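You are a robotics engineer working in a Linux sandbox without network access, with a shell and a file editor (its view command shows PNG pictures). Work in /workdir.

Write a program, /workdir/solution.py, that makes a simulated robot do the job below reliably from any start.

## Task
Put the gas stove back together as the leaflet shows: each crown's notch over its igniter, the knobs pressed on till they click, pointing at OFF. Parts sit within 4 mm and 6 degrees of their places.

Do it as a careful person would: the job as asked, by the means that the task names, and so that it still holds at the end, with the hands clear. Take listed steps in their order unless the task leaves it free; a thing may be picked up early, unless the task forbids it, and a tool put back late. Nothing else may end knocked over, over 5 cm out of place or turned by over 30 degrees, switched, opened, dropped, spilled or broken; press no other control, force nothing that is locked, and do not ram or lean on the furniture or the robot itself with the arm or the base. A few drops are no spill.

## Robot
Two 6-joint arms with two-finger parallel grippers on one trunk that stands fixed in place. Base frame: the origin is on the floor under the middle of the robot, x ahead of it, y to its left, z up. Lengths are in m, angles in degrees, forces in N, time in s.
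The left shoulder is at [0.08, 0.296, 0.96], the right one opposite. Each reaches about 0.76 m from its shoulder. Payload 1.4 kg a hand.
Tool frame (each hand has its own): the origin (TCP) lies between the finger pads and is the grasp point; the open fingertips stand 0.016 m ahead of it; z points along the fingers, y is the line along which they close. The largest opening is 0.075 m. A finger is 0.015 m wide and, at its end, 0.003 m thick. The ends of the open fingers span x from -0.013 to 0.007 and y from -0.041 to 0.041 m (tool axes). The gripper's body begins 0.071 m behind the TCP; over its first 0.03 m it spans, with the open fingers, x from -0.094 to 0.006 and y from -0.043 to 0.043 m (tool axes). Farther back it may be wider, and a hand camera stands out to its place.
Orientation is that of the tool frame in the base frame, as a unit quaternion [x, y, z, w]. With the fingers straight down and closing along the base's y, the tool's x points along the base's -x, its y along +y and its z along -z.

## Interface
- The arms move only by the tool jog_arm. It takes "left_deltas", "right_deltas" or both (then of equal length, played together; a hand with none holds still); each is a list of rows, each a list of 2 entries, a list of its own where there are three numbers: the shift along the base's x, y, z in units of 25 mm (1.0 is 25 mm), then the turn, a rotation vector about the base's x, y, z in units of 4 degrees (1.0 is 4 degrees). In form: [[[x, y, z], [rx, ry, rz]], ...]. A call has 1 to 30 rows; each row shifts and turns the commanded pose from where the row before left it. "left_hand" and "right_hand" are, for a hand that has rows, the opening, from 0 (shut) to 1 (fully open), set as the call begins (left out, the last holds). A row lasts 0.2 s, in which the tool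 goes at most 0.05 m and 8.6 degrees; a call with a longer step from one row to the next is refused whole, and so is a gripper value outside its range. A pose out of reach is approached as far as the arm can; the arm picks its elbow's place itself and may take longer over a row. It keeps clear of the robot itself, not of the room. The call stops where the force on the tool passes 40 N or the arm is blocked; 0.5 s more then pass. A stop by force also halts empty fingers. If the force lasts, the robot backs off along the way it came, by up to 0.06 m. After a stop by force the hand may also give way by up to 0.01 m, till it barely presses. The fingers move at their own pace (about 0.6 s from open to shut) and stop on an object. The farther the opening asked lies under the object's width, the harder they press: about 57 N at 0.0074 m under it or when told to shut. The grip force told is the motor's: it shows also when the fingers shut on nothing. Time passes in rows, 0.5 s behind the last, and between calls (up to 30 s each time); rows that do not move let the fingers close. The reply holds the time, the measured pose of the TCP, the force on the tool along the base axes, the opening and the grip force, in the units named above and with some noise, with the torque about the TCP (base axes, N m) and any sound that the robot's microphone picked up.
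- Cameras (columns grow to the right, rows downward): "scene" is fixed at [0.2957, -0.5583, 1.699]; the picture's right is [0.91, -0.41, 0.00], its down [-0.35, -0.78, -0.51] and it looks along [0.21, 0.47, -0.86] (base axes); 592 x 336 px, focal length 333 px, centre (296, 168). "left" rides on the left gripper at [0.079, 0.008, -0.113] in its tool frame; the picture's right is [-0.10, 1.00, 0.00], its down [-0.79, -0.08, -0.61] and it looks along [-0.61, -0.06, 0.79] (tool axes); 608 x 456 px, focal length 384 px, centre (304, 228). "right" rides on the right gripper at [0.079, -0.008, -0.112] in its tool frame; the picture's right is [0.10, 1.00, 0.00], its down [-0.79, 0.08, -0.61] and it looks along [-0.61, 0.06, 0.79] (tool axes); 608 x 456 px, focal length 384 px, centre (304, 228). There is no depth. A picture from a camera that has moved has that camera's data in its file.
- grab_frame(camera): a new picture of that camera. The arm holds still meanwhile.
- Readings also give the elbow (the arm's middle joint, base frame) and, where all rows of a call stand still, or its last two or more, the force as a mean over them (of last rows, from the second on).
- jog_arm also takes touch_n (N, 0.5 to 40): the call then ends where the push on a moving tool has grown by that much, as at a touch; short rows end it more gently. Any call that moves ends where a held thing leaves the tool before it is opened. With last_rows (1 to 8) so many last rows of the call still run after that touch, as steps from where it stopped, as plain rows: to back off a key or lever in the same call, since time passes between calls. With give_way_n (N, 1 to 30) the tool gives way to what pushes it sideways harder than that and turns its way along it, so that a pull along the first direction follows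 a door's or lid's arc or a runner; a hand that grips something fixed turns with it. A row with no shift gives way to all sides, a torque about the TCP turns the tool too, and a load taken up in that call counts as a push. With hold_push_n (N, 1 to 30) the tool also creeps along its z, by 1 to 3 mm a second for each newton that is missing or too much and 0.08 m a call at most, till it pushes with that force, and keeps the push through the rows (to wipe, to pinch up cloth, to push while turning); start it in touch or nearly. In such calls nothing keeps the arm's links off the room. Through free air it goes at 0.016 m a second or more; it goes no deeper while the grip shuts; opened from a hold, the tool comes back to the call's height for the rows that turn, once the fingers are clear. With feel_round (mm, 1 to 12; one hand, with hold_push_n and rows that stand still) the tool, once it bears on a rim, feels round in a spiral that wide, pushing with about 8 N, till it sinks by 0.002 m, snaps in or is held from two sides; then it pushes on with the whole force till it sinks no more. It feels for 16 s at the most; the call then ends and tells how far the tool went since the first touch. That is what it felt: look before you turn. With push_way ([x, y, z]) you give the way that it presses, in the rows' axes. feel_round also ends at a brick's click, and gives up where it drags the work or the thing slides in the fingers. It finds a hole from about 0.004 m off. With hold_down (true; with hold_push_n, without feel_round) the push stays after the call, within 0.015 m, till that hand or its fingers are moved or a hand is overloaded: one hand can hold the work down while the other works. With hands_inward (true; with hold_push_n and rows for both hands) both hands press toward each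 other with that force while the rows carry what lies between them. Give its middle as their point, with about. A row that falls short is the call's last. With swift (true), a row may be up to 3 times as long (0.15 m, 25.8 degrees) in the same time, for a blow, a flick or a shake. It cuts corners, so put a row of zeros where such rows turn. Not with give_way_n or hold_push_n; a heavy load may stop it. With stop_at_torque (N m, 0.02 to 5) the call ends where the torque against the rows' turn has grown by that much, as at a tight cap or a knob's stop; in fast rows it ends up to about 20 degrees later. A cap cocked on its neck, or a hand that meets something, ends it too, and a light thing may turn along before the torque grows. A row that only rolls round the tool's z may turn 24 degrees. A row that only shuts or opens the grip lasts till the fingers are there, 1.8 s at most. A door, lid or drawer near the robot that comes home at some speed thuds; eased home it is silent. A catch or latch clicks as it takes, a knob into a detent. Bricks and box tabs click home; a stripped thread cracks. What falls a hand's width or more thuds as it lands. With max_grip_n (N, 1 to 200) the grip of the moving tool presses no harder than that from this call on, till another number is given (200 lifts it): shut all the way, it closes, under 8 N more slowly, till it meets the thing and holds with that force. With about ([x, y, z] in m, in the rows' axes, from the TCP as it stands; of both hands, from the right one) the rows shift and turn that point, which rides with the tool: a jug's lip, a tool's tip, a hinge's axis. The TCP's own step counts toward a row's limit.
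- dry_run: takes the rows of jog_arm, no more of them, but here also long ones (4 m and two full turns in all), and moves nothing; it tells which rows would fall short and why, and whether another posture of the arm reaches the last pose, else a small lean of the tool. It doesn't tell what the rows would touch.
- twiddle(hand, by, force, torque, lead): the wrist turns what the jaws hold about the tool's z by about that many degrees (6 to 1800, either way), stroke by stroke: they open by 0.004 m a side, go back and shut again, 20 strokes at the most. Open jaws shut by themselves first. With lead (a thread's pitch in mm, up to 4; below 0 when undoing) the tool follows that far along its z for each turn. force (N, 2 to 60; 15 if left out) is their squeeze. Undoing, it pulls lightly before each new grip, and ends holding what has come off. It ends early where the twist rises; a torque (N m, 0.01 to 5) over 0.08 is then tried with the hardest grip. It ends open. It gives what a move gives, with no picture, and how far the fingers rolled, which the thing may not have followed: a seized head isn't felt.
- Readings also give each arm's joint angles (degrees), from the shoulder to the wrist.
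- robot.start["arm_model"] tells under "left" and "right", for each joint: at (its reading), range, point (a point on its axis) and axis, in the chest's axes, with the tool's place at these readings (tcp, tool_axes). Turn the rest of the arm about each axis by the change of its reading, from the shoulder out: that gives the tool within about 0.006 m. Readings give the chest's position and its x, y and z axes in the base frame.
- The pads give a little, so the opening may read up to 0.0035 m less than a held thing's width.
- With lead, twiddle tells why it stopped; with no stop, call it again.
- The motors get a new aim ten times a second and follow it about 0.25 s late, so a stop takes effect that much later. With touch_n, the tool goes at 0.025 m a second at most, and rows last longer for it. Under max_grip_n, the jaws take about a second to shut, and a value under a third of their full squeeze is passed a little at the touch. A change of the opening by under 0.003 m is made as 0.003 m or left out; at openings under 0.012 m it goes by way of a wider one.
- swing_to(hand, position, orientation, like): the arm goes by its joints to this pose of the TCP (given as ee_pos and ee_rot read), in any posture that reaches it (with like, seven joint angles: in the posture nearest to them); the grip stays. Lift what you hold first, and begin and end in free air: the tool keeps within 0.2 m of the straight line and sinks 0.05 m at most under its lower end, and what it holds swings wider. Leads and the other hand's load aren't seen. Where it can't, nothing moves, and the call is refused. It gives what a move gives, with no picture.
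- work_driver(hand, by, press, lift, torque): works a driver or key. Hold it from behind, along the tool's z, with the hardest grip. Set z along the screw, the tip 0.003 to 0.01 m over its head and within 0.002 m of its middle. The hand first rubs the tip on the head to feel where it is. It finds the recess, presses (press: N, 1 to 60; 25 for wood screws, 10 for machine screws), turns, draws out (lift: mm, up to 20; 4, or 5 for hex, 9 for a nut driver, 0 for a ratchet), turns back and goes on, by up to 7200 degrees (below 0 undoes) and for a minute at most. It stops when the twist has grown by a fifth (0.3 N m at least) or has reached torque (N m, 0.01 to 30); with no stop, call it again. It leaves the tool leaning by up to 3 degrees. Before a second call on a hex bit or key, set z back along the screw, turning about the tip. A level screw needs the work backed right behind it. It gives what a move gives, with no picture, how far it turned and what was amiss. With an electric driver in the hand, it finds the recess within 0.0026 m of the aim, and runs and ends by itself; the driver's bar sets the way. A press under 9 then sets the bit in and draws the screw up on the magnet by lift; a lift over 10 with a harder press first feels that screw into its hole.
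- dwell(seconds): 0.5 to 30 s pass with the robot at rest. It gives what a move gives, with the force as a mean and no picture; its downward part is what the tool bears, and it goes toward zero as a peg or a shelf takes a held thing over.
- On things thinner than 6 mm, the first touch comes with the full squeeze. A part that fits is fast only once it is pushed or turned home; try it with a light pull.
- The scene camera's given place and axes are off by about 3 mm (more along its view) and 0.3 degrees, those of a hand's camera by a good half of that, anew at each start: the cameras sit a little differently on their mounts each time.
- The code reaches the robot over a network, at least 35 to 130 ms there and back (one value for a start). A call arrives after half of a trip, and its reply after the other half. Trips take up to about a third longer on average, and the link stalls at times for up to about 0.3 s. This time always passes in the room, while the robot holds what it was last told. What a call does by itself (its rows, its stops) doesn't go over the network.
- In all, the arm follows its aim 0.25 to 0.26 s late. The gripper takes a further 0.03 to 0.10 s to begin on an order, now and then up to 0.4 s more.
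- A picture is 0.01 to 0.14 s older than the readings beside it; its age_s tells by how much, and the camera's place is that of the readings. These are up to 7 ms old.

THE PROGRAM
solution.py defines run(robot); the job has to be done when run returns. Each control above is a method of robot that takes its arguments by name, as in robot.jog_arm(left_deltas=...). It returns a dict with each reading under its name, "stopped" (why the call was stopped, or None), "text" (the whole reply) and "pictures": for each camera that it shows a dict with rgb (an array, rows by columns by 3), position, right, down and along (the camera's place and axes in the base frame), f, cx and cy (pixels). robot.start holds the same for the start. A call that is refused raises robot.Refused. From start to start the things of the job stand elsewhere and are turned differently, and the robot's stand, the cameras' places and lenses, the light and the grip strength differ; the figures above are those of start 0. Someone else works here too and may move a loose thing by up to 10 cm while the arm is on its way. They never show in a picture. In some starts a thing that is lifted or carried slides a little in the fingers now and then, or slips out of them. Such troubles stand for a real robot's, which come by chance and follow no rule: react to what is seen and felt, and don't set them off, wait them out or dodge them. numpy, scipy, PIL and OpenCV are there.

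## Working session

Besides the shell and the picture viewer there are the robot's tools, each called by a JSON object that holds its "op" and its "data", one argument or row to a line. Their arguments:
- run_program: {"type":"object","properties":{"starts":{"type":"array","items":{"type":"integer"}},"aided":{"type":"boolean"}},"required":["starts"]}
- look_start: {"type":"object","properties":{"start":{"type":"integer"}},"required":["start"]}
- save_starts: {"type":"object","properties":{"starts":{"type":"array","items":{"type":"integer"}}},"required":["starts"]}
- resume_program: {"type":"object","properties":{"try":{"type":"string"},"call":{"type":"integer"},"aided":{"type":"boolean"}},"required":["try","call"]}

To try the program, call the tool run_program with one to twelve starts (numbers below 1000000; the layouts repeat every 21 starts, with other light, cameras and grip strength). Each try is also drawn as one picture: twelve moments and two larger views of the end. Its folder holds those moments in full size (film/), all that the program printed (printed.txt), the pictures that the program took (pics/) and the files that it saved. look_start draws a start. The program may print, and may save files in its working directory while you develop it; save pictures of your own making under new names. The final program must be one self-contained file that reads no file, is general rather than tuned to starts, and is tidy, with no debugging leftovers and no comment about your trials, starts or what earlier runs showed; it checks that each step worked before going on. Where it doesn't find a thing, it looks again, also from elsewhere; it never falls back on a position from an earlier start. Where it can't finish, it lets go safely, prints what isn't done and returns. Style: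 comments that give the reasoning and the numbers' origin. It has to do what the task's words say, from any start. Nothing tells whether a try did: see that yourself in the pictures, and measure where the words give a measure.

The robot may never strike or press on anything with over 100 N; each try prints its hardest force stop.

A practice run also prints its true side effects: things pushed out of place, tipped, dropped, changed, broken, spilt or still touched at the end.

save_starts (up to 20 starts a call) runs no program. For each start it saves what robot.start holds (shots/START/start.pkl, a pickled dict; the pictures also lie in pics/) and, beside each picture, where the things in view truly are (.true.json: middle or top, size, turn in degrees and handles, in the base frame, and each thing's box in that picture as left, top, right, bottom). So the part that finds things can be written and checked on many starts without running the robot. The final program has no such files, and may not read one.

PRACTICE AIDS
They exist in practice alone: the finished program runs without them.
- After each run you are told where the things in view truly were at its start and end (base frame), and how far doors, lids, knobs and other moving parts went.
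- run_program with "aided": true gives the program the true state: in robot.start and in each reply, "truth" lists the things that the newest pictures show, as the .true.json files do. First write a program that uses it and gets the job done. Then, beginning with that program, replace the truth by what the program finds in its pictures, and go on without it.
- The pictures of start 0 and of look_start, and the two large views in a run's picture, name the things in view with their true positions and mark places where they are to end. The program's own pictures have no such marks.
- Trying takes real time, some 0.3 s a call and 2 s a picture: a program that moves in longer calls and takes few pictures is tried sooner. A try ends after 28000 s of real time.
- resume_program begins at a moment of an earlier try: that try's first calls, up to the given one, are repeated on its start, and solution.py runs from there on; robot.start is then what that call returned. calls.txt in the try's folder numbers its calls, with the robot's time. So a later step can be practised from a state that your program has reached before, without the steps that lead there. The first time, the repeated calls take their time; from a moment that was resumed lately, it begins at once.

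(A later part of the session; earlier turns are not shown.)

```bash
cd /workdir; cat src/b_shapes.py; cat dev/lib.py | head -120; cat dev/build.py dev/tail.py; grep -n "" runs/022_start24/calls.txt | sed -n '1,3p;380,486p' | cut -c1-140
```

```text
# ---------------------------------------------------------------- shapes
#
# A solid is a box (x0, x1, y0, y1, z0, z1) or an upright cylinder (x, y, r, z0, z1).
# An edge sample is a row: point (3), tangent (3), contrast. Contrast +1 says that it is
# brighter to the right of the tangent as the camera sees it, -1 darker, 0 just different.

def solids(*in_mm):
    return [np.array(s, float) * MM for s in in_mm]


def corners(s):
    """Points whose hull is the solid."""
    if len(s) == 5:
        return np.vstack([ring(*s[:3], z, 16, 0)[:, :3] for z in s[3:]])
    return np.array([(x, y, z) for x in s[:2] for y in s[2:4] for z in s[4:]])


def line(a, b, count, contrast, trim=0.1):
    a, b = np.array(a, float), np.array(b, float)
    along = np.linspace(trim, 1 - trim, count + 2)[1:-1, None]
    return np.c_[a + (b - a) * along, np.tile(unit(b - a), (count, 1)), np.full(count, contrast)]


def ring(x, y, r, z, count, contrast):
    a = (np.arange(count) + 0.5) * 2 * np.pi / count
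    c, s = np.cos(a), np.sin(a)
    return np.c_[x + r * c, y + r * s, np.full(count, z), -s, c, 0 * a, np.full(count, contrast)]


def rectangle(x0, x1, y0, y1):
    """Its sides as pairs of corners, anticlockwise."""
    points = np.array([(x0, y0), (x1, y0), (x1, y1), (x0, y1)])
    return list(zip(points, np.roll(points, -1, 0)))


def rightward(edges, eye):
    """Unit vectors square to the line of sight, to the right of each tangent."""
    return unit(np.cross(edges[:, :3] - eye, edges[:, 3:6]))


def hidden(points, eye, bodies, margin=0.0):
    """Which of the points have one of the solids between them and the eye."""
    ray = eye - points
    ray = np.where(np.abs(ray) < 1e-9, 1e-9, ray)
    result = np.zeros(len(points), bool)
    for s in bodies:
        if len(s) == 5:
            off = points[:, :2] - s[:2]
            a, b = (ray[:, :2] ** 2).sum(1), (off * ray[:, :2]).sum(1)
            half = np.sqrt(np.maximum(b * b - a * ((off ** 2).sum(1) - (s[2] + margin) ** 2), 0))
            first = np.c_[(-b - half) / a, (s[3] - margin - points[:, 2]) / ray[:, 2]]
            last = np.c_[(-b + half) / a, (s[4] + margin - points[:, 2]) / ray[:, 2]]
        else:
            first, last = (s[0::2] - margin - points) / ray, (s[1::2] + margin - points) / ray
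        enter, leave = np.minimum(first, last).max(1), np.maximum(first, last).min(1)
        result |= np.minimum(leave, 1) > np.maximum(enter, 0) + 1e-6
    return result


def contour(s, eye, step):
    """The outline of one solid as seen from the eye, with the outside to the right."""
    if len(s) == 5:
        x, y, r, z0, z1 = s
        rim = ring(x, y, r, z1, max(12, int(2 * np.pi * r / step)), 1)
        near = ((eye[:2] - rim[:, :2]) * (rim[:, :2] - s[:2])).sum(1) > 0
        rim[:, 2] = np.where(near, z0 if eye[2] > z0 else z1, z1 if eye[2] > z1 else z0)
        pieces, middle = [rim], np.array([x, y, (z0 + z1) / 2])
        toward = eye[:2] - s[:2]
        if norm(toward) > 1.2 * r:
            for side in (1, -1):
                a = np.arctan2(toward[1], toward[0]) + side * np.arccos(r / norm(toward))
                foot = s[:2] + r * np.array([np.cos(a), np.sin(a)])
                pieces.append(line((*foot, z0), (*foot, z1), int(1.5 * (z1 - z0) / step), 1))
    else:
        limits = s.reshape(3, 2)
        pieces, middle = [], limits.mean(1)
        facing = np.c_[eye < limits[:, 0], eye > limits[:, 1]]
        for k, m, n in np.ndindex(3, 2, 2):
            i, j = (k + 1) % 3, (k + 2) % 3
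            if facing[i, m] != facing[j, n]:
                ends = np.empty((2, 3))
                ends[:, k], ends[:, i], ends[:, j] = limits[k], limits[i, m], limits[j, n]
                pieces.append(line(*ends, max(1, int(np.ptp(limits[k]) / step)), 1, 0.03))
    edges = np.vstack(pieces)
    edges[((edges[:, :3] - middle) * rightward(edges, eye)).sum(1) < 0, 3:6] *= -1
    return edges


def silhouette(bodies, eye, step, rounding=0.0, contrast=1):
    """The outline of the solids together, their edges rounded by that radius."""
    cores = [s + rounding * np.array((0, 0, -1, 1, -1) if len(s) == 5 else (1, -1) * 3) for s in bodies]
    edges = np.vstack([contour(s, eye, step) for s in cores])
    out = rightward(edges, eye)
    edges[:, :3] += rounding * out
    edges[:, 6] = contrast
    # Keep a sample only where the background shows 1.5 mm beside it.
    return edges[~hidden(2 * (edges[:, :3] + 1.5 * MM * out) - eye, eye, bodies)]


# The parts' sizes are measured from close-ups. Every origin lies under the part's middle.
#   bodies    the solids it is made of
#   rims      circles (radius, height) that give it away in a picture
#   mark      points on its top that show which way it is turned, and points on both sides of them
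#   period    the turn after which it looks the same (the planner's step, if it is round)
#   seat      y and z of its origin on the stove, entry: how far above that it can first touch
#   ways      headings of the hand (about the part's z, from its x) from which it can be gripped
#   tip       where the fingertips go: how far short of its middle, and how high
#   width     what lies between the fingers then
#   weight    in newtons, from how far it makes the arm sag
#   aslant    the tilt at which it may lie after a fall

class Crown:
    """A brass disc on a stub that goes into the burner's cup; its notch lies toward -y."""
    period, height = 360, 22 * MM
    stub, under, bore, chamfer, notch, notch_depth = 9 * MM, 12.1 * MM, 10.7 * MM, 1.0 * MM, 4.1 * MM, 7.3 * MM
    seat, entry, tip = (35 * MM, -3.2 * MM), 12 * MM, (0, 7 * MM)
    # Not with a pad on the notch.
    ways = [way for way in range(0, 360, 10) if abs(wrap(way, 180)) > 25]

    def __init__(self, size, diameter):
        self.name, self.radius, self.width = size + " crown", diameter / 2 * MM, diameter * MM
        self.weight = 2.1 * (diameter / 58) ** 2
        self.aslant = np.degrees(np.arctan2(self.under, self.radius - self.stub))  # on its stub and its rim
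        self.rims = [(self.radius, self.height), (self.bore, self.height)]
        self.mark = np.array([[(x + dx, depth * MM - self.radius - x * x / self.width, self.height)
                               for dx in (-MM, MM) for depth in (2.5, 4, 5.5)] for x in (0, -7 * MM, 7 * MM)])

    @property
    def bodies(self):
        return [np.array((0, 0, self.radius, self.under, self.height)), np.array((0, 0, self.stub, 0, self.under))]

    def edges(self, eye):
        r, top, w, c = self.radius, self.height, self.notch, self.chamfer
        # Brass may be brighter or darker than what lies behind it, so any contrast will do.
        rim = ring(0, 0, r, top, 48, 0)
        rim = rim[((eye[:2] - rim[:, :2]) * rim[:, :2]).sum(1) > 0]
        outer = np.vstack([silhouette(self.bodies, eye, 3 * MM, contrast=0), rim])
        outer = outer[(np.abs(outer[:, X]) > w + MM) | (outer[:, Y] > 0) | (outer[:, Z] < self.under - MM)]
        # The dark of the bore ends at the chamfer's foot, or at its brim where that hides the foot.
        foot, brim = ring(0, 0, self.bore, top - c, 20, 1), ring(0, 0, self.bore + c, top, 20, 1)
        sight = eye - foot[:, :3]
        covered = norm(foot[:, :2] + sight[:, :2] * c / sight[:, Z:], axis=1) > self.bore + c
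        mouth, back = -np.sqrt(r * r - w * w), self.notch_depth - r
        notch = [line((-w, back, top), (w, back, top), 3, 0)]
        notch += [line((x, mouth, top), (x, back, top), 3, 0) for x in (-w, w)]
        notch += [line((x, mouth, top), (x, mouth, self.under), 4, 0) for x in (-w, w) if eye[Y] < -0.6 * norm(eye)]
        return np.vstack([outer, np.where(covered[:, None], brim, foot)] + notch)


class Cap:
    """A glossy black disc, rounded above, on a stub that goes into the crown's bore."""
    period, height, mark, aslant = 10, 12 * MM, None, 18
    stub, under, rounding = 8.5 * MM, 5.8 * MM, 1.7 * MM
    seat, entry, tip = (35 * MM, 13 * MM), 6 * MM, (0, 6.3 * MM)
    ways = list(range(0, 360, 10))

    def __init__(self, size, diameter):
        self.name, self.radius, self.width = size + " cap", diameter / 2 * MM, diameter * MM
        self.weight = 1.5 * (diameter / 57) ** 2
        self.rims = [(self.radius, 10 * MM)]

    @property
    def bodies(self):
        return [np.array((0, 0, self.radius, self.under, self.height)), np.array((0, 0, self.stub, 0, self.under))]

    def edges(self, eye):
        # Glare can make its top the brighter side of an edge.
        lower = silhouette(self.bodies, eye, 3 * MM)
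        upper = silhouette(self.bodies[:1], eye, 3 * MM, self.rounding, contrast=0)
        return np.vstack([lower[lower[:, Z] < 9.5 * MM], upper[upper[:, Z] > 9.5 * MM]])


class Support:
    """A square frame that lies in the burner's well, with four posts and four prongs."""
    name, period, radius, height, mark, rims = "pan support", 90, 79 * MM, 43.3 * MM, None, None
    outer, inner, frame, bar, under, reach = 55.8 * MM, 50.4 * MM, 8.3 * MM, 2.9 * MM, 33.1 * MM, 18.2 * MM
    seat, entry, tip, width = (35 * MM, -4.9 * MM), 4.9 * MM, (30 * MM, 33 * MM), 6 * MM
    weight, aslant = 2.6, 14
    ways = [0, 90, 180, 270]  # by the nearest prong

    @property
    def bodies(self):
        a, b, w = self.inner, self.outer, self.bar
        one = [(-b, b, a, b, 0, self.frame), (-w, w, a, b, 0, self.height),
               (-w, w, self.reach, b, self.under, self.height)]
        two = one + [(x0, x1, -y1, -y0, z0, z1) for x0, x1, y0, y1, z0, z1 in one]
        return list(np.array(two + [(y0, y1, x0, x1, z0, z1) for x0, x1, y0, y1, z0, z1 in two]))

    def edges(self, eye):
        return silhouette(self.bodies, eye, 7 * MM)


class Knob:
    """A black skirt with a ridge; the white pointer on the ridge lies toward +y."""
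    name, period, radius, height = "knob", 360, 18 * MM, 22 * MM
    skirt, half, length, rounding = 6 * MM, 6.2 * MM, 16.3 * MM, 1.8 * MM
    pointer, pointer_from, pointer_to, pointer_z = 1.45 * MM, 0.6 * MM, 14.3 * MM, 22.4 * MM
    rims = [(radius, 3 * MM)]
    mark = np.array([[(x, y, 22) for y in (4, 6, 8, 10, 12)] for x in (0, -3.6, 3.6)]) * MM
    seat, entry, tip, width = (-75.7 * MM, 3.3 * MM), 10.7 * MM, (0, 9.5 * MM), 12.5 * MM
    weight, aslant = 0.2, 22
    ways = [90, 270]  # by the ridge

    @property
    def bodies(self):
        return [np.array((0, 0, self.radius, 0, self.skirt)),
                np.array((-self.half, self.half, -self.length, self.length, self.skirt, self.height))]

    def edges(self, eye):
        skirt, ridge = self.bodies
        pointer = [line((*a, self.pointer_z), (*b, self.pointer_z), 1 + int(norm(b - a) / (2.5 * MM)), -1)
                   for a, b in rectangle(-self.pointer, self.pointer, self.pointer_from, self.pointer_to)]
        lower, upper = contour(skirt, eye, 2.5 * MM), silhouette([ridge], eye, 2.5 * MM, self.rounding)
        rim = ring(0, 0, self.radius, self.skirt, 32, 0)
        rim = rim[((eye[:2] - rim[:, :2]) * rim[:, :2]).sum(1) > 0.3 * self.radius * norm(eye[:2])]
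        outline = np.vstack([lower[~hidden(lower[:, :3], eye, [ridge], MM)], rim,
                             upper[~hidden(2 * upper[:, :3] - eye, eye, [skirt], MM)]])
        outline[outline[:, Z] > self.skirt / 2, 6] = 0  # glossy like the caps
        return np.vstack([outline] + pointer)


# The leaflet puts the burners large, small, medium from the left.
CROWNS = [Crown("large", 58), Crown("small", 44), Crown("medium", 51)]
CAPS = [Cap("large", 57.3), Cap("small", 43.3), Cap("medium", 50.3)]
SUPPORT, KNOB = Support(), Knob()
KINDS = CROWNS + CAPS + [SUPPORT, KNOB]


class Stove:
    """The bare stove; the origin is in the middle of its deck, x to the right, y to the back."""
    columns = np.array([-135, 0, 135]) * MM
    burner_y = 35 * MM
    well, well_depth = 57.75 * MM, 4.9 * MM
    half_width, half_depth, skirt, height = 209.8 * MM, 110 * MM, 48.7 * MM, 57 * MM
    body = solids((-210, 210, -110, 111, -57, 0))
    cups = solids(*[(x, 35, 14.2, -4.9, 8.7) for x in columns / MM])
    igniters = solids(*[(x, 35 - ahead, 2, -4.9, 16) for x, ahead in zip(columns / MM, (25.7, 19.3, 22.2))])
    collars = solids(*[(x, -75.7, 8.7, 0, 3.25) for x in columns / MM])
    spindles = solids(*[(x, -75.7, 3.2, 3.25, 14) for x in columns / MM])
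    # OFF, MAX and MIN round each spindle: middle of the ink (x, y, z) and half size of a window.
    words = np.array([(x + dx, -75.7 + dy, 0.7, a, b) for x in columns / MM for dx, dy, a, b in
                      ((-0.9, 32.45, 14, 7), (-33.85, 0, 11, 6), (-0.4, -25.9, 10, 6))]) * MM

    def brims(self, column, eye):
        """The strips of deck that hide, from this eye, the foot of what lies in a well."""
        x, y, a, b = self.columns[column], self.burner_y, self.well, self.well + 8 * MM
        strips = [((x - b, x - a, y - b, y + b), eye[X] < x - a), ((x + a, x + b, y - b, y + b), eye[X] > x + a),
                  ((x - b, x + b, y - b, y - a), eye[Y] < y - a)]
        return [np.array((*strip, -self.well_depth, 0)) for strip, between in strips if between]

    def edges(self, eye):
        flat = []
        for x in self.columns:
            for a, b in rectangle(x - self.well, x + self.well, self.burner_y - self.well, self.burner_y + self.well):
                # A wall that faces the eye is as white as the deck: the contrast lies at its foot.
                facing = (eye[:2] - a) @ [a[1] - b[1], b[0] - a[0]] > 0
                flat.append(line((*a, 0), (*b, 0), 10 if facing else 16, 1, 0.05))
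                if facing:
                    flat.append(line((*a, -self.well_depth), (*b, -self.well_depth), 10, 1, 0.05))
        for a, b in rectangle(-self.half_width, self.half_width, -self.half_depth, self.half_depth + 0.9 * MM):
            facing = (eye[:2] - a) @ [b[1] - a[1], a[0] - b[0]] > 0
            z = -self.skirt if facing else 0
            flat.append(line((*a, z), (*b, z), int(norm(b - a) / (13 * MM)), -1, 0.03))
        flat = np.vstack(flat)
        flat = flat[~hidden(flat[:, :3], eye, self.cups, 2 * MM)]
        edges = np.vstack([flat] + [contour(s, eye, 3 * MM) for s in self.cups + self.collars])
        return edges[~hidden(edges[:, :3], eye, self.igniters + self.spindles, 1.5 * MM)]


STOVE = Stove()


class Fingers:
    """The fingertips' outline as the hand's own camera sees it (tool axes)."""
    # Ends of the straight stretches, y counted from the pad: pad's back, pad's end, outside twice.
    STRETCHES = np.array([[(-33.7, 0, -25), (-9.8, 0, 10)], [(-4, 0, 14.3), (5, 0, 14.4)],
                          [(7, 3.1, 10), (7, 7.4, -14)], [(7, 11.75, -24), (7, 19.3, -42)]]) * MM

    def __init__(self, gap):
        self.gap = gap

    def edges(self, eye):
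        out = []
        for side in (1, -1):
            place = lambda points: (points + np.array([0, self.gap / 2, 0])) * [1, side, 1]
            edges = np.vstack([line(*place(ends), int(norm(ends[1] - ends[0]) / (2.5 * MM)), 1, 0)
                               for ends in self.STRETCHES])
            inside = place(np.array([-3, 1, -3]) * MM)
            edges[((edges[:, :3] - inside) * rightward(edges, eye)).sum(1) < 0, 3:6] *= -1
            out.append(edges)
        return np.vstack(out)


import glob,pickle,json,sys,os,time
_src=''.join(open(f).read() for f in sorted(glob.glob('/workdir/src/[a-y]_*.py')))
exec(compile(_src,'all.py','exec'))
np.set_printoptions(linewidth=200,suppress=True)
sys.path.insert(0,'/workdir/dev')
from sheet import sheet
class Fake:
    def __init__(s,start): s.start=start
def load(run):
    run=glob.glob(f'/workdir/runs/{run}*')[0]
    L=pickle.load(open(run+'/log.pkl','rb'))
    files=sorted(glob.glob(run+'/pics/*.png'),key=lambda f:int(os.path.basename(f).split('_')[0])); it=iter([f for f in files if not os.path.basename(f).startswith('000_')])
    for i,(n,a,r) in enumerate(L):
        for c,p in (r.get('pictures') or {}).items():
            if 'rgb' not in p: p['file']=next(it,None) if i else f'{run}/pics/000_{c}.png'
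    return L
def pic(p):
    if 'rgb' in p: return p
    return dict(p,rgb=cv2.imread(p['file'])[:,:,::-1])
def views(run):
    L=load(run); st=dict(L[0][2]); st['pictures']={c:pic(p) for c,p in st['pictures'].items()}
    rb=Fake(st); arms={h:Arm(rb,h) for h in('left','right')}; out=[]
    for i,(n,a,r) in enumerate(L):
        if 'left_ee_pos' in r:
            for A in arms.values(): A.note(r)
        if n=='grab_frame' and a['camera']!='scene':
            h=a['camera']; v=View(pic(r['pictures'][h]),arms[h]); v.i=i; v.truth=r.get('truth'); out.append(v)
    return L,arms,out
def draw(v,fits,mask=False,gamma=1):
    im=(255*(v.rgb[:,:,::-1]/255)**gamma).astype(np.uint8).copy()
    if mask: im[v.mask>0]=im[v.mask>0]//2+np.uint8([60,0,0])
    for r in fits:
        if r is None or not r.seen: continue
        for p,g in zip(v.project(apply(r.T,r.points)),r.good): cv2.circle(im,tuple((p*16).round().astype(int).tolist()),12,(0,255,0) if g else (0,0,255),-1,cv2.LINE_AA,4)
    return im
def zoom(v,r,size=360,gamma=0.6,pad=1.25,label=None,T=None,model=None):
    if T is None and not r.seen: return np.zeros((size,size,3),np.uint8)
    if T is None: T,P,good=r.T,r.points,r.good
    else: P=model.edges(inv(T)[:3,3])[:,:3]; good=np.ones(len(P),bool)
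    uv=v.project(apply(T,P)); c=(uv.min(0)+uv.max(0))/2; w=np.ptp(uv,axis=0).max()*pad+6; k=size/w
    M=np.array([[-k,0,size/2+k*c[0]],[0,-k,size/2+k*c[1]]])
    im=cv2.warpAffine((255*(v.rgb[:,:,::-1]/255)**gamma).astype(np.uint8),M,(size,size),flags=cv2.INTER_CUBIC)
    for p,g in zip(uv@M[:,:2].T+M[:,2],good): cv2.circle(im,tuple((p*16).round().astype(int).tolist()),18,(0,255,0) if g else (0,0,255),-1,cv2.LINE_AA,4)
    if label: cv2.putText(im,label,(4,16),0,0.5,(0,255,255),1)
    return im
def grid(ims,cols,out='/workdir/dev/s.png'):
    ims=list(ims)
    while len(ims)%cols: ims.append(np.zeros_like(ims[0]))
    cv2.imwrite(out,np.vstack([np.hstack(ims[i:i+cols]) for i in range(0,len(ims),cols)]))
def true_stove(truth):
    t=[t for t in truth if t['name']=='gas stove'][0]
    return level(*t['centre'][:2],0.796,t['yaw'])@shift(y=-0.0125)
def all_truth(s):
    th=[]
    for c in ['scene','left','right']:
        for t in json.load(open(f'/workdir/shots/{s%21}/pics/000_{c}.true.json'))['things']:
            if not any(t['centre']==u['centre'] for u in th): th.append(t)
    return th
def kind_of(name):
    if 'support' in name: return SUPPORT
    if 'knob' in name: return KNOB
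    for k in KINDS:
        if k.name==name.replace(' burner',''): return k
def true_part(t): return level(*t['centre'][:2],t['foot_top_z'][0],t['yaw'])
def track(L,A):
    """(index, commanded pose, read pose) for each jog of this arm"""
    A.note(L[0][2]); C=A.reading.copy(); out=[]
    for i,(n,a,r) in enumerate(L):
        if n=='jog_arm' and A.name+'_deltas' in a:
            for d,w in a[A.name+'_deltas']:
                C=pose(Rotation.from_rotvec(np.array(w)*4,degrees=True)*Rotation.from_matrix(C[:3,:3]),C[:3,3]+np.array(d)*0.025)
            A.note(r); out.append((i,C,A.reading))
    return out
def refine(items,D,keys,rounds=4,reaches=(6,4,2.5,2),prior=3.0):
    """items: (view, model, T0, sigma); refines the dims D[keys] (mm)"""
    D0=dict(D)
    for it in range(rounds):
        H=np.eye(len(keys))/prior**2; g=np.array([D0[k]-D[k] for k in keys])/prior**2; F=[]
        for v,m,T0,sig in items:
            f=Fit(v,m,T0,sig,reaches); F.append(f)
            if f.share<0.45: continue
            def res(T):
                E=m.edges(inv(T)[:3,3]); uv,n=v.trace(T,E)
                d=norm(f.points[:,None]-E[None,:,:3],axis=2)*1000+3*(1-np.abs(f.normals@n.T)); j=d.argmin(1)
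                return ((f.targets-uv[j])*n[j]).sum(1)*np.sign((f.normals*n[j]).sum(1))
            r=res(f.T); Jp=np.array([(r-res(f.T@from_twist(e*h)))/h for e,h in zip(np.eye(6),[2e-5]*3+[2e-4]*3)]).T; Jd=[]
            for k in keys:
                D[k]+=0.02; Jd.append((r-res(f.T))/0.02); D[k]-=0.02
            Jd=np.array(Jd).T; w=f.weight*(np.abs(Jd).max(1)<8)*(np.abs(Jp[:,:3]).max(1)<8000)*(np.abs(Jp[:,3:]).max(1)<800)
            W=np.diag(sig**-2.); A=Jp.T@(Jp*w[:,None])+W; B=Jp.T@(Jd*w[:,None]); gp=Jp.T@(w*r)+W@to_twist(inv(f.T)@T0)
            H+=Jd.T@(Jd*w[:,None])-B.T@np.linalg.solve(A,B); g+=Jd.T@(w*r)-B.T@np.linalg.solve(A,gp)
        d=np.linalg.solve(H,g)
        for k,x in zip(keys,d): D[k]+=float(np.clip(x,-1.5,1.5))
    print({k:round(D[k],2) for k in keys},'sd',np.sqrt(np.diag(inv(H))).round(2),'share',np.round(np.percentile([f.share for f in F],[0,10,50,90]),2))
    return F
def survey(run,s):
    L,arms,V=views(run); N=pickle.load(open(glob.glob(f'/workdir/runs/{run}*')[0]+'/notes.pkl','rb'))
    _,S,E,M=[n for n in N if n[0]=='cal'][-1]
    for A,e,m in zip(arms.values(),E,M): A.errors=e; A.mount=m
    W=S@inv(true_stove(all_truth(s))); TR=[(kind_of(t['name']),W@true_part(t)) for t in all_truth(s) if kind_of(t['name'])]
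    idx=[n[1] for n in N if n[0]=='survey']; V=[v for v in V if v.i in idx]
    for v in V: v.unmask()
    return arms,S,TR,V
def model_of(n): return STOVE if n=='stove' else [k for k in KINDS if k.name==n][0]
def job_views(run):
    L,arms,V=views(run); N=pickle.load(open(glob.glob(f'/workdir/runs/{run}*')[0]+'/notes.pkl','rb'))
    c=[n for n in N if n[0]=='cal'][-1]
    for h,(e,m) in c[2].items(): arms[h].errors=e; arms[h].mount=m
    for v in V: v.unmask(); v.fits=[(model_of(n[2]),)+n[3:] for n in N if n[0]=='fit' and n[1]==v.i]
    return L,arms,{v.i:v for v in V},c[1],N
def overlay(v,fits=None,scale=1,crop=None,gamma=0.7,r=14):
    im=(255*(v.rgb[:,:,::-1]/255)**gamma).astype(np.uint8); x0,y0,x1,y1=crop or (0,0,608,456)
    im=cv2.resize(im[y0:y1,x0:x1],None,fx=scale,fy=scale,interpolation=cv2.INTER_CUBIC if scale>1 else cv2.INTER_AREA)
    for m,T0,T,sh in (v.fits if fits is None else fits):
        P=apply(T,m.edges(inv(T)[:3,3])[:,:3]); P=P[P[:,2]>.01]; uv=v.project(P); uv=uv[v.clear(uv)]
        for p in (uv-[x0,y0]+.5)*scale-.5: cv2.circle(im,tuple((p*16).round().astype(int).tolist()),r,(255,0,0) if m is STOVE else (0,0,255),-1,cv2.LINE_AA,4)
    cv2.putText(im,str(v.i),(4,16),0,0.55,(0,255,0),2)
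    return im
def scatter(sets,size=300,title=''):
    im=np.full((size,size,3),255,np.uint8); P=np.vstack([p for p in sets if len(p)]); lo,hi=P.min(0),P.max(0); hi=hi+1e-9
import sys,glob
src=''.join(open(f).read() for f in sorted(glob.glob('/workdir/src/[a-y]_*.py')))
mode=sys.argv[1] if len(sys.argv)>1 else 'dev'
if mode=='final': out=src.rstrip()+'\n'
else: out=src+''.join(open(f).read() for f in sys.argv[2:])+open('/workdir/dev/tail.py').read()
compile(out,'s','exec'); open('/workdir/solution.py','w').write(out); print(len(out.splitlines()),'lines')


# ---- dev harness
import pickle as _pk, traceback as _tb
class _Log:
    def __init__(s,r): s._r=r; s.start=r.start; s.Refused=r.Refused; s.log=[('start',{},s._thin(r.start))]; s.notes=[]; s.truth=r.start.get('truth')
    def _thin(s,r):
        r=dict(r)
        if r.get('pictures'): r['pictures']={c:{k:v for k,v in p.items() if k!='rgb'} for c,p in r['pictures'].items()}
        return r
    def __getattr__(s,n):
        def f(**k):
            r=getattr(s._r,n)(**k); s.log.append((n,k,s._thin(r))); s.truth=r.get('truth',s.truth); return r
        return f
_run=run
def run(robot):
    global LOG
    LOG=_Log(robot)
    try: _run(LOG)
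    except Exception: print(_tb.format_exc())
    finally:
        _pk.dump(LOG.log,open('log.pkl','wb')); _pk.dump(LOG.notes,open('notes.pkl','wb'))
1:1 2.8 s jog_arm
2:2 6.2 s jog_arm
3:3 6.3 s grab_frame
380:380 719.3 s jog_arm
381:381 719.5 s grab_frame
382:382 724.0 s jog_arm
383:383 724.1 s grab_frame
384:384 728.2 s jog_arm
385:385 728.3 s grab_frame
386:386 734.8 s jog_arm
387:387 734.9 s grab_frame
388:388 740.4 s jog_arm
389:389 740.6 s grab_frame
390:390 748.4 s jog_arm
391:391 749.2 s jog_arm
392:392 749.4 s grab_frame
393:393 754.8 s jog_arm
394:394 754.9 s grab_frame
395:395 759.1 s jog_arm
396:396 759.2 s grab_frame
397:397 763.7 s jog_arm
398:398 763.8 s grab_frame
399:399 770.0 s jog_arm
400:400 770.1 s grab_frame
401:401 775.3 s jog_arm
402:402 775.5 s grab_frame
403:403 779.7 s jog_arm
404:404 779.8 s grab_frame
405:405 785.9 s jog_arm
406:406 786.0 s grab_frame
407:407 791.0 s jog_arm
408:408 791.1 s grab_frame
409:409 796.5 s jog_arm
410:410 796.6 s grab_frame
411:411 801.4 s jog_arm
412:412 801.5 s grab_frame
413:413 805.9 s jog_arm
414:414 806.0 s grab_frame
415:415 812.3 s jog_arm
416:416 818.7 s jog_arm
417:417 818.8 s grab_frame
418:418 823.7 s jog_arm
419:419 823.8 s grab_frame
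420:420 828.8 s jog_arm
421:421 828.9 s grab_frame
422:422 833.2 s jog_arm
423:423 833.3 s grab_frame
424:424 837.7 s jog_arm
425:425 837.8 s grab_frame
426:426 845.5 s jog_arm
427:427 845.6 s grab_frame
428:428 850.8 s jog_arm
429:429 851.0 s grab_frame
430:430 858.9 s jog_arm
431:431 859.7 s jog_arm
432:432 860.0 s grab_frame
433:433 865.8 s jog_arm
434:434 865.9 s grab_frame
435:435 869.8 s jog_arm
436:436 869.9 s grab_frame
437:437 874.2 s jog_arm
438:438 874.3 s grab_frame
439:439 880.5 s jog_arm
440:440 880.6 s grab_frame
441:441 885.9 s jog_arm
442:442 886.0 s grab_frame
443:443 890.3 s jog_arm
444:444 890.4 s grab_frame
445:445 894.5 s jog_arm
446:446 894.6 s grab_frame
447:447 899.1 s jog_arm
448:448 899.2 s grab_frame
449:449 903.7 s jog_arm
450:450 903.8 s grab_frame
451:451 908.3 s jog_arm
452:452 908.4 s grab_frame
453:453 912.6 s jog_arm
454:454 912.7 s grab_frame
455:455 919.6 s jog_arm
456:456 925.5 s jog_arm
457:457 925.6 s grab_frame
458:458 930.2 s jog_arm
459:459 930.3 s grab_frame
460:460 935.0 s jog_arm
461:461 935.1 s grab_frame
462:462 939.5 s jog_arm
463:463 939.6 s grab_frame
464:464 943.8 s jog_arm
465:465 943.9 s grab_frame
466:466 951.1 s jog_arm
467:467 951.2 s grab_frame
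468:468 956.8 s jog_arm
469:469 956.9 s grab_frame
470:470 964.8 s jog_arm
471:471 965.6 s jog_arm
472:472 965.7 s grab_frame
473:473 971.2 s jog_arm
474:474 971.3 s grab_frame
475:475 975.4 s jog_arm
476:476 975.5 s grab_frame
477:477 980.2 s jog_arm
478:478 980.3 s grab_frame
479:479 986.5 s jog_arm
480:480 986.6 s grab_frame
481:481 992.0 s jog_arm
482:482 992.1 s grab_frame
483:483 996.4 s jog_arm
484:484 996.5 s grab_frame
485:485 1002.0 s jog_arm
486:486 1007.0 s jog_arm
```

```bash
cd /workdir; cat runs/022_start24/calls.txt | awk '$4=="grab_frame"{printf "%s(%d) ",$1,$2}' ; echo; ls runs/022_start24/pics/*.png | sed 's/.*\///' | tr '\n' ' '; cat dev/sheet.py
```

```text
3(6) 5(11) 7(15) 9(22) 11(27) 13(30) 15(34) 17(39) 19(44) 21(48) 23(52) 26(64) 28(69) 30(75) 32(80) 34(84) 36(90) 38(96) 40(100) 42(105) 44(110) 46(114) 48(120) 50(124) 56(131) 62(139) 65(147) 77(167) 79(174) 86(183) 92(190) 95(201) 102(210) 116(229) 121(237) 124(249) 127(259) 139(274) 148(286) 151(298) 163(316) 165(322) 173(333) 182(349) 184(354) 186(359) 188(365) 197(377) 203(384) 206(393) 210(397) 232(428) 237(435) 239(440) 241(445) 249(456) 257(471) 259(475) 261(480) 263(485) 271(495) 279(505) 284(518) 286(523) 288(527) 290(532) 298(542) 303(548) 306(558) 311(564) 324(582) 329(590) 331(594) 333(599) 335(604) 337(607) 339(612) 341(618) 343(623) 345(628) 347(631) 349(637) 352(645) 354(651) 356(655) 358(659) 360(666) 362(671) 364(675) 366(679) 368(684) 370(689) 372(693) 374(697) 377(709) 379(714) 381(719) 383(724) 385(728) 387(734) 389(740) 392(749) 394(754) 396(759) 398(763) 400(770) 402(775) 404(779) 406(786) 408(791) 410(796) 412(801) 414(806) 417(818) 419(823) 421(828) 423(833) 425(837) 427(845) 429(851) 432(860) 434(865) 436(869) 438(874) 440(880) 442(886) 444(890) 446(894) 448(899) 450(903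) 452(908) 454(912) 457(925) 459(930) 461(935) 463(939) 465(943) 467(951) 469(956) 472(965) 474(971) 476(975) 478(980) 480(986) 482(992) 484(996) 
000_left.png 000_right.png 000_scene.png 004_right.png 007_right.png 009_right.png 012_right.png 014_right.png 017_right.png 020_right.png 023_right.png 025_right.png 028_right.png 030_right.png 035_left.png 037_left.png 040_left.png 043_left.png 045_left.png 048_left.png 051_left.png 053_left.png 056_left.png 058_left.png 061_left.png 064_left.png 066_left.png 073_left.png 080_left.png 084_left.png 098_left.png 100_left.png 108_left.png 115_left.png 119_left.png 127_left.png 142_left.png 148_left.png 152_right.png 155_right.png 168_right.png 178_right.png 182_right.png 195_right.png 197_right.png 206_right.png 216_right.png 218_right.png 220_right.png 223_right.png 232_right.png 239_right.png 242_right.png 246_right.png 270_right.png 275_right.png 277_right.png 279_right.png 288_right.png 296_right.png 299_right.png 301_right.png 303_right.png 311_right.png 320_right.png 325_right.png 327_right.png 329_right.png 332_right.png 340_right.png 345_right.png 349_right.png 354_right.png 367_right.png 373_right.png 375_right.png 377_right.png 379_right.png 381_right.png 383_right.png 385_right.png 388_right.png 390_right.png 392_right.png 394_right.png 397_right.png 399_right.png 401_right.png 404_right.png 406_right.png 408_right.png 410_right.png 412_right.png 414_right.png 416_right.png 418_right.png 421_right.png 424_left.png 426_left.png 428_left.png 430_left.png 432_left.png 435_left.png 437_left.png 440_left.png 442_left.png 444_left.png 446_left.png 448_left.png 451_left.png 453_left.png 455_left.png 457_left.png 459_left.png 461_left.png 463_left.png 467_right.png 469_right.png 471_right.png 473_right.png 475_right.png 477_right.png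 479_right.png 482_right.png 485_right.png 487_right.png 489_right.png 491_right.png 493_right.png 495_right.png 497_right.png 499_right.png 501_right.png 503_right.png 506_right.png 509_left.png 511_left.png 513_left.png 515_left.png 517_left.png 519_left.png 521_left.png 525_left.png 527_left.png 529_left.png 531_left.png 533_left.png 535_left.png 537_left.png import sys,cv2,numpy as np,glob,os
def sheet(files,out,cols=3,scale=1.0,flip=True):
    ims=[]
    for f in files:
        im=cv2.imread(f) if isinstance(f,str) else f
        if flip and im.shape[0]==456: im=im[::-1,::-1].copy()
        im=cv2.resize(im,(int(608*scale),int(456*scale)),interpolation=cv2.INTER_AREA if scale<1 else cv2.INTER_CUBIC)
        if isinstance(f,str): cv2.putText(im,os.path.basename(f)[:-4],(5,20),0,0.6,(0,255,255),2)
        ims.append(im)
    while len(ims)%cols: ims.append(np.zeros_like(ims[0]))
    cv2.imwrite(out,np.vstack([np.hstack(ims[i:i+cols]) for i in range(0,len(ims),cols)]))
if __name__=='__main__':
    run=sys.argv[1]; cols=int(sys.argv[2]); sc=float(sys.argv[3])
    fs=[]
    allf=sorted(glob.glob(glob.glob(f'runs/{run}*')[0]+'/pics/*.png'))
    for a in sys.argv[4:]:
        lo,hi=(a.split('-')*2)[:2]
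        fs+=[f for f in allf if int(lo)<=int(os.path.basename(f).split('_')[0])<=int(hi)]
    sheet(fs,'dev/s.png',cols,sc)
```

```bash
cd /workdir; python3 dev/sheet.py 022_start24 5 0.55 239-397
```

```text
(no output)
```

View /workdir/dev/s.png

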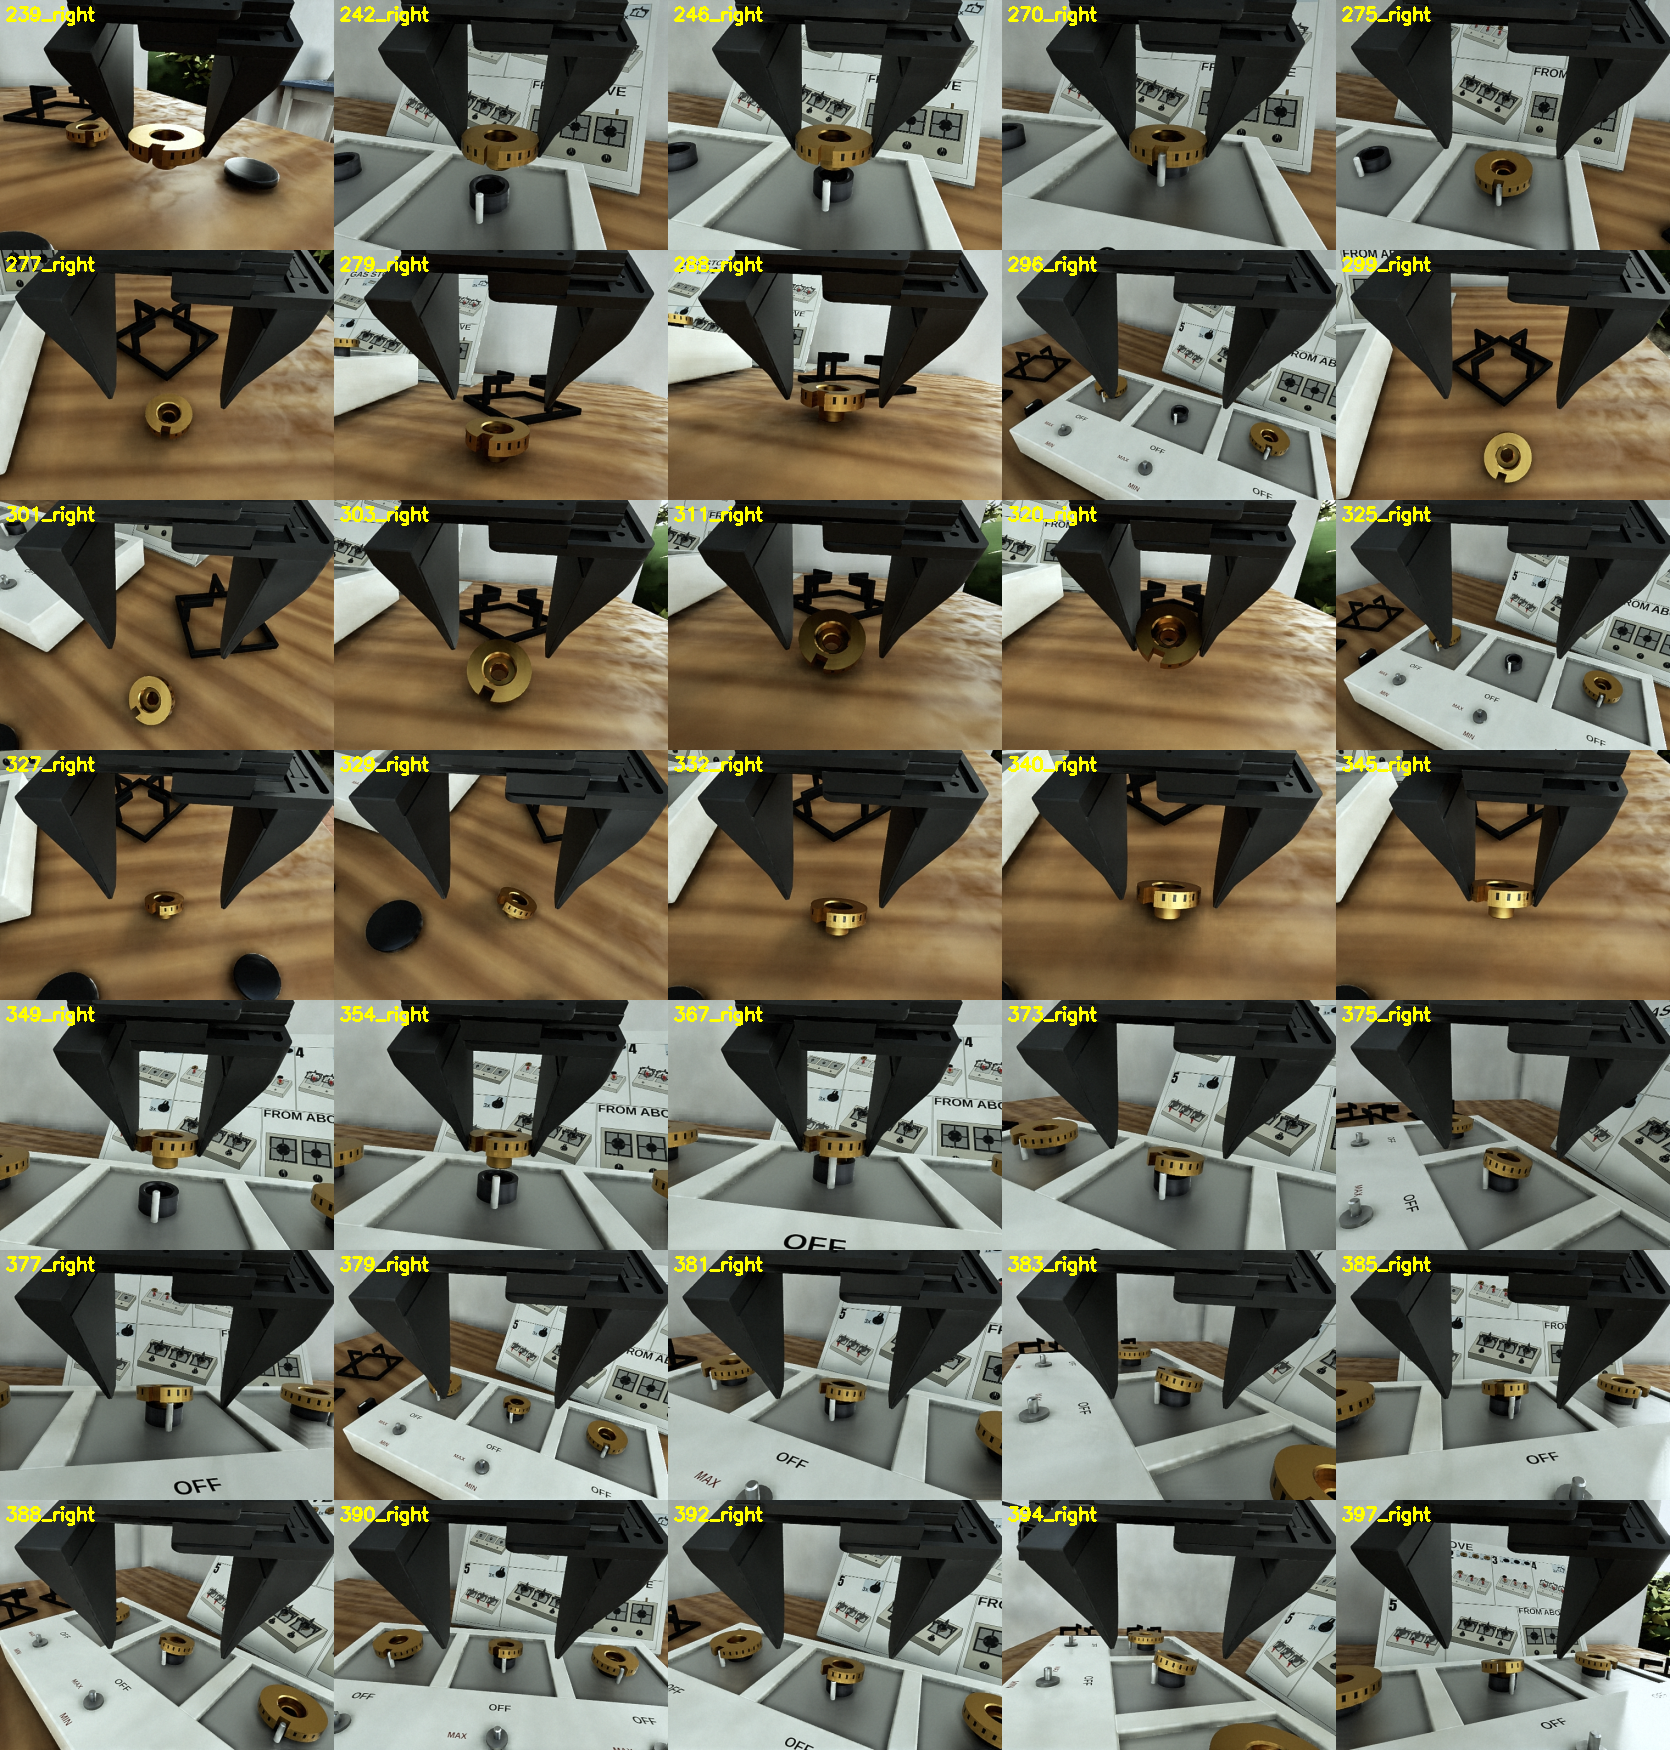

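```bash
cd /workdir; python3 dev/build.py dev dev/trace.py
```

```text
1690 lines
```

{"op": "run_program", "data": {
  "starts": [24],
  "aided": true
}}

```text
start 24: the program ran to its end; ended at 1598 s after 876 calls; force stops 0; side effects: none; picture: runs/023_start24/film.png
truly, at the start (base frame, m): gas stove middle [0.601, -0.025, 0.776], turned -82.0 degrees; large burner crown middle [0.377, 0.067, 0.751], turned 117.0 degrees; large burner cap middle [0.412, -0.299, 0.746], turned -86.0 degrees; square pan support middle [0.617, 0.403, 0.762], turned -67.0 degrees; small burner crown middle [0.55, -0.386, 0.751], turned -104.0 degrees; small burner cap middle [0.41, -0.479, 0.746], turned -121.0 degrees; square pan support middle [0.449, 0.368, 0.762], turned 120.0 degrees; medium burner crown middle [0.539, -0.296, 0.751], turned 103.0 degrees; medium burner cap middle [0.382, -0.101, 0.746], turned 126.0 degrees; square pan support middle [0.685, -0.39, 0.762], turned 134.0 degrees; control knob middle [0.519, 0.248, 0.751], turned 106.0 degrees; control knob middle [0.395, -0.183, 0.751], turned -129.0 degrees; control knob middle [0.506, 0.481, 0.751], turned -94.0 degrees
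truly, at the end (base frame, m): gas stove middle [0.601, -0.025, 0.776], turned -82.0 degrees; large burner crown middle [0.604, 0.113, 0.805], turned -82.0 degrees; large burner cap middle [0.603, 0.113, 0.816], turned -95.0 degrees; square pan support middle [0.603, 0.112, 0.814], turned -82.0 degrees; small burner crown middle [0.622, -0.022, 0.805], turned -83.0 degrees; small burner cap middle [0.621, -0.022, 0.816], turned -81.0 degrees; square pan support middle [0.622, -0.021, 0.814], turned 98.0 degrees; medium burner crown middle [0.64, -0.155, 0.805], turned -83.0 degrees; medium burner cap middle [0.64, -0.156, 0.816], turned 114.0 degrees; square pan support middle [0.64, -0.155, 0.814], turned -172.0 degrees; control knob middle [0.513, -0.037, 0.812], turned -82.0 degrees; control knob middle [0.532, -0.171, 0.812], turned -82.0 degrees; control knob middle [0.495, 0.097, 0.812], turned -82.0 degrees
The large crown is not where it was.
The large crown does not sit right.
The medium crown could not be reached.
The stove is put together.
```

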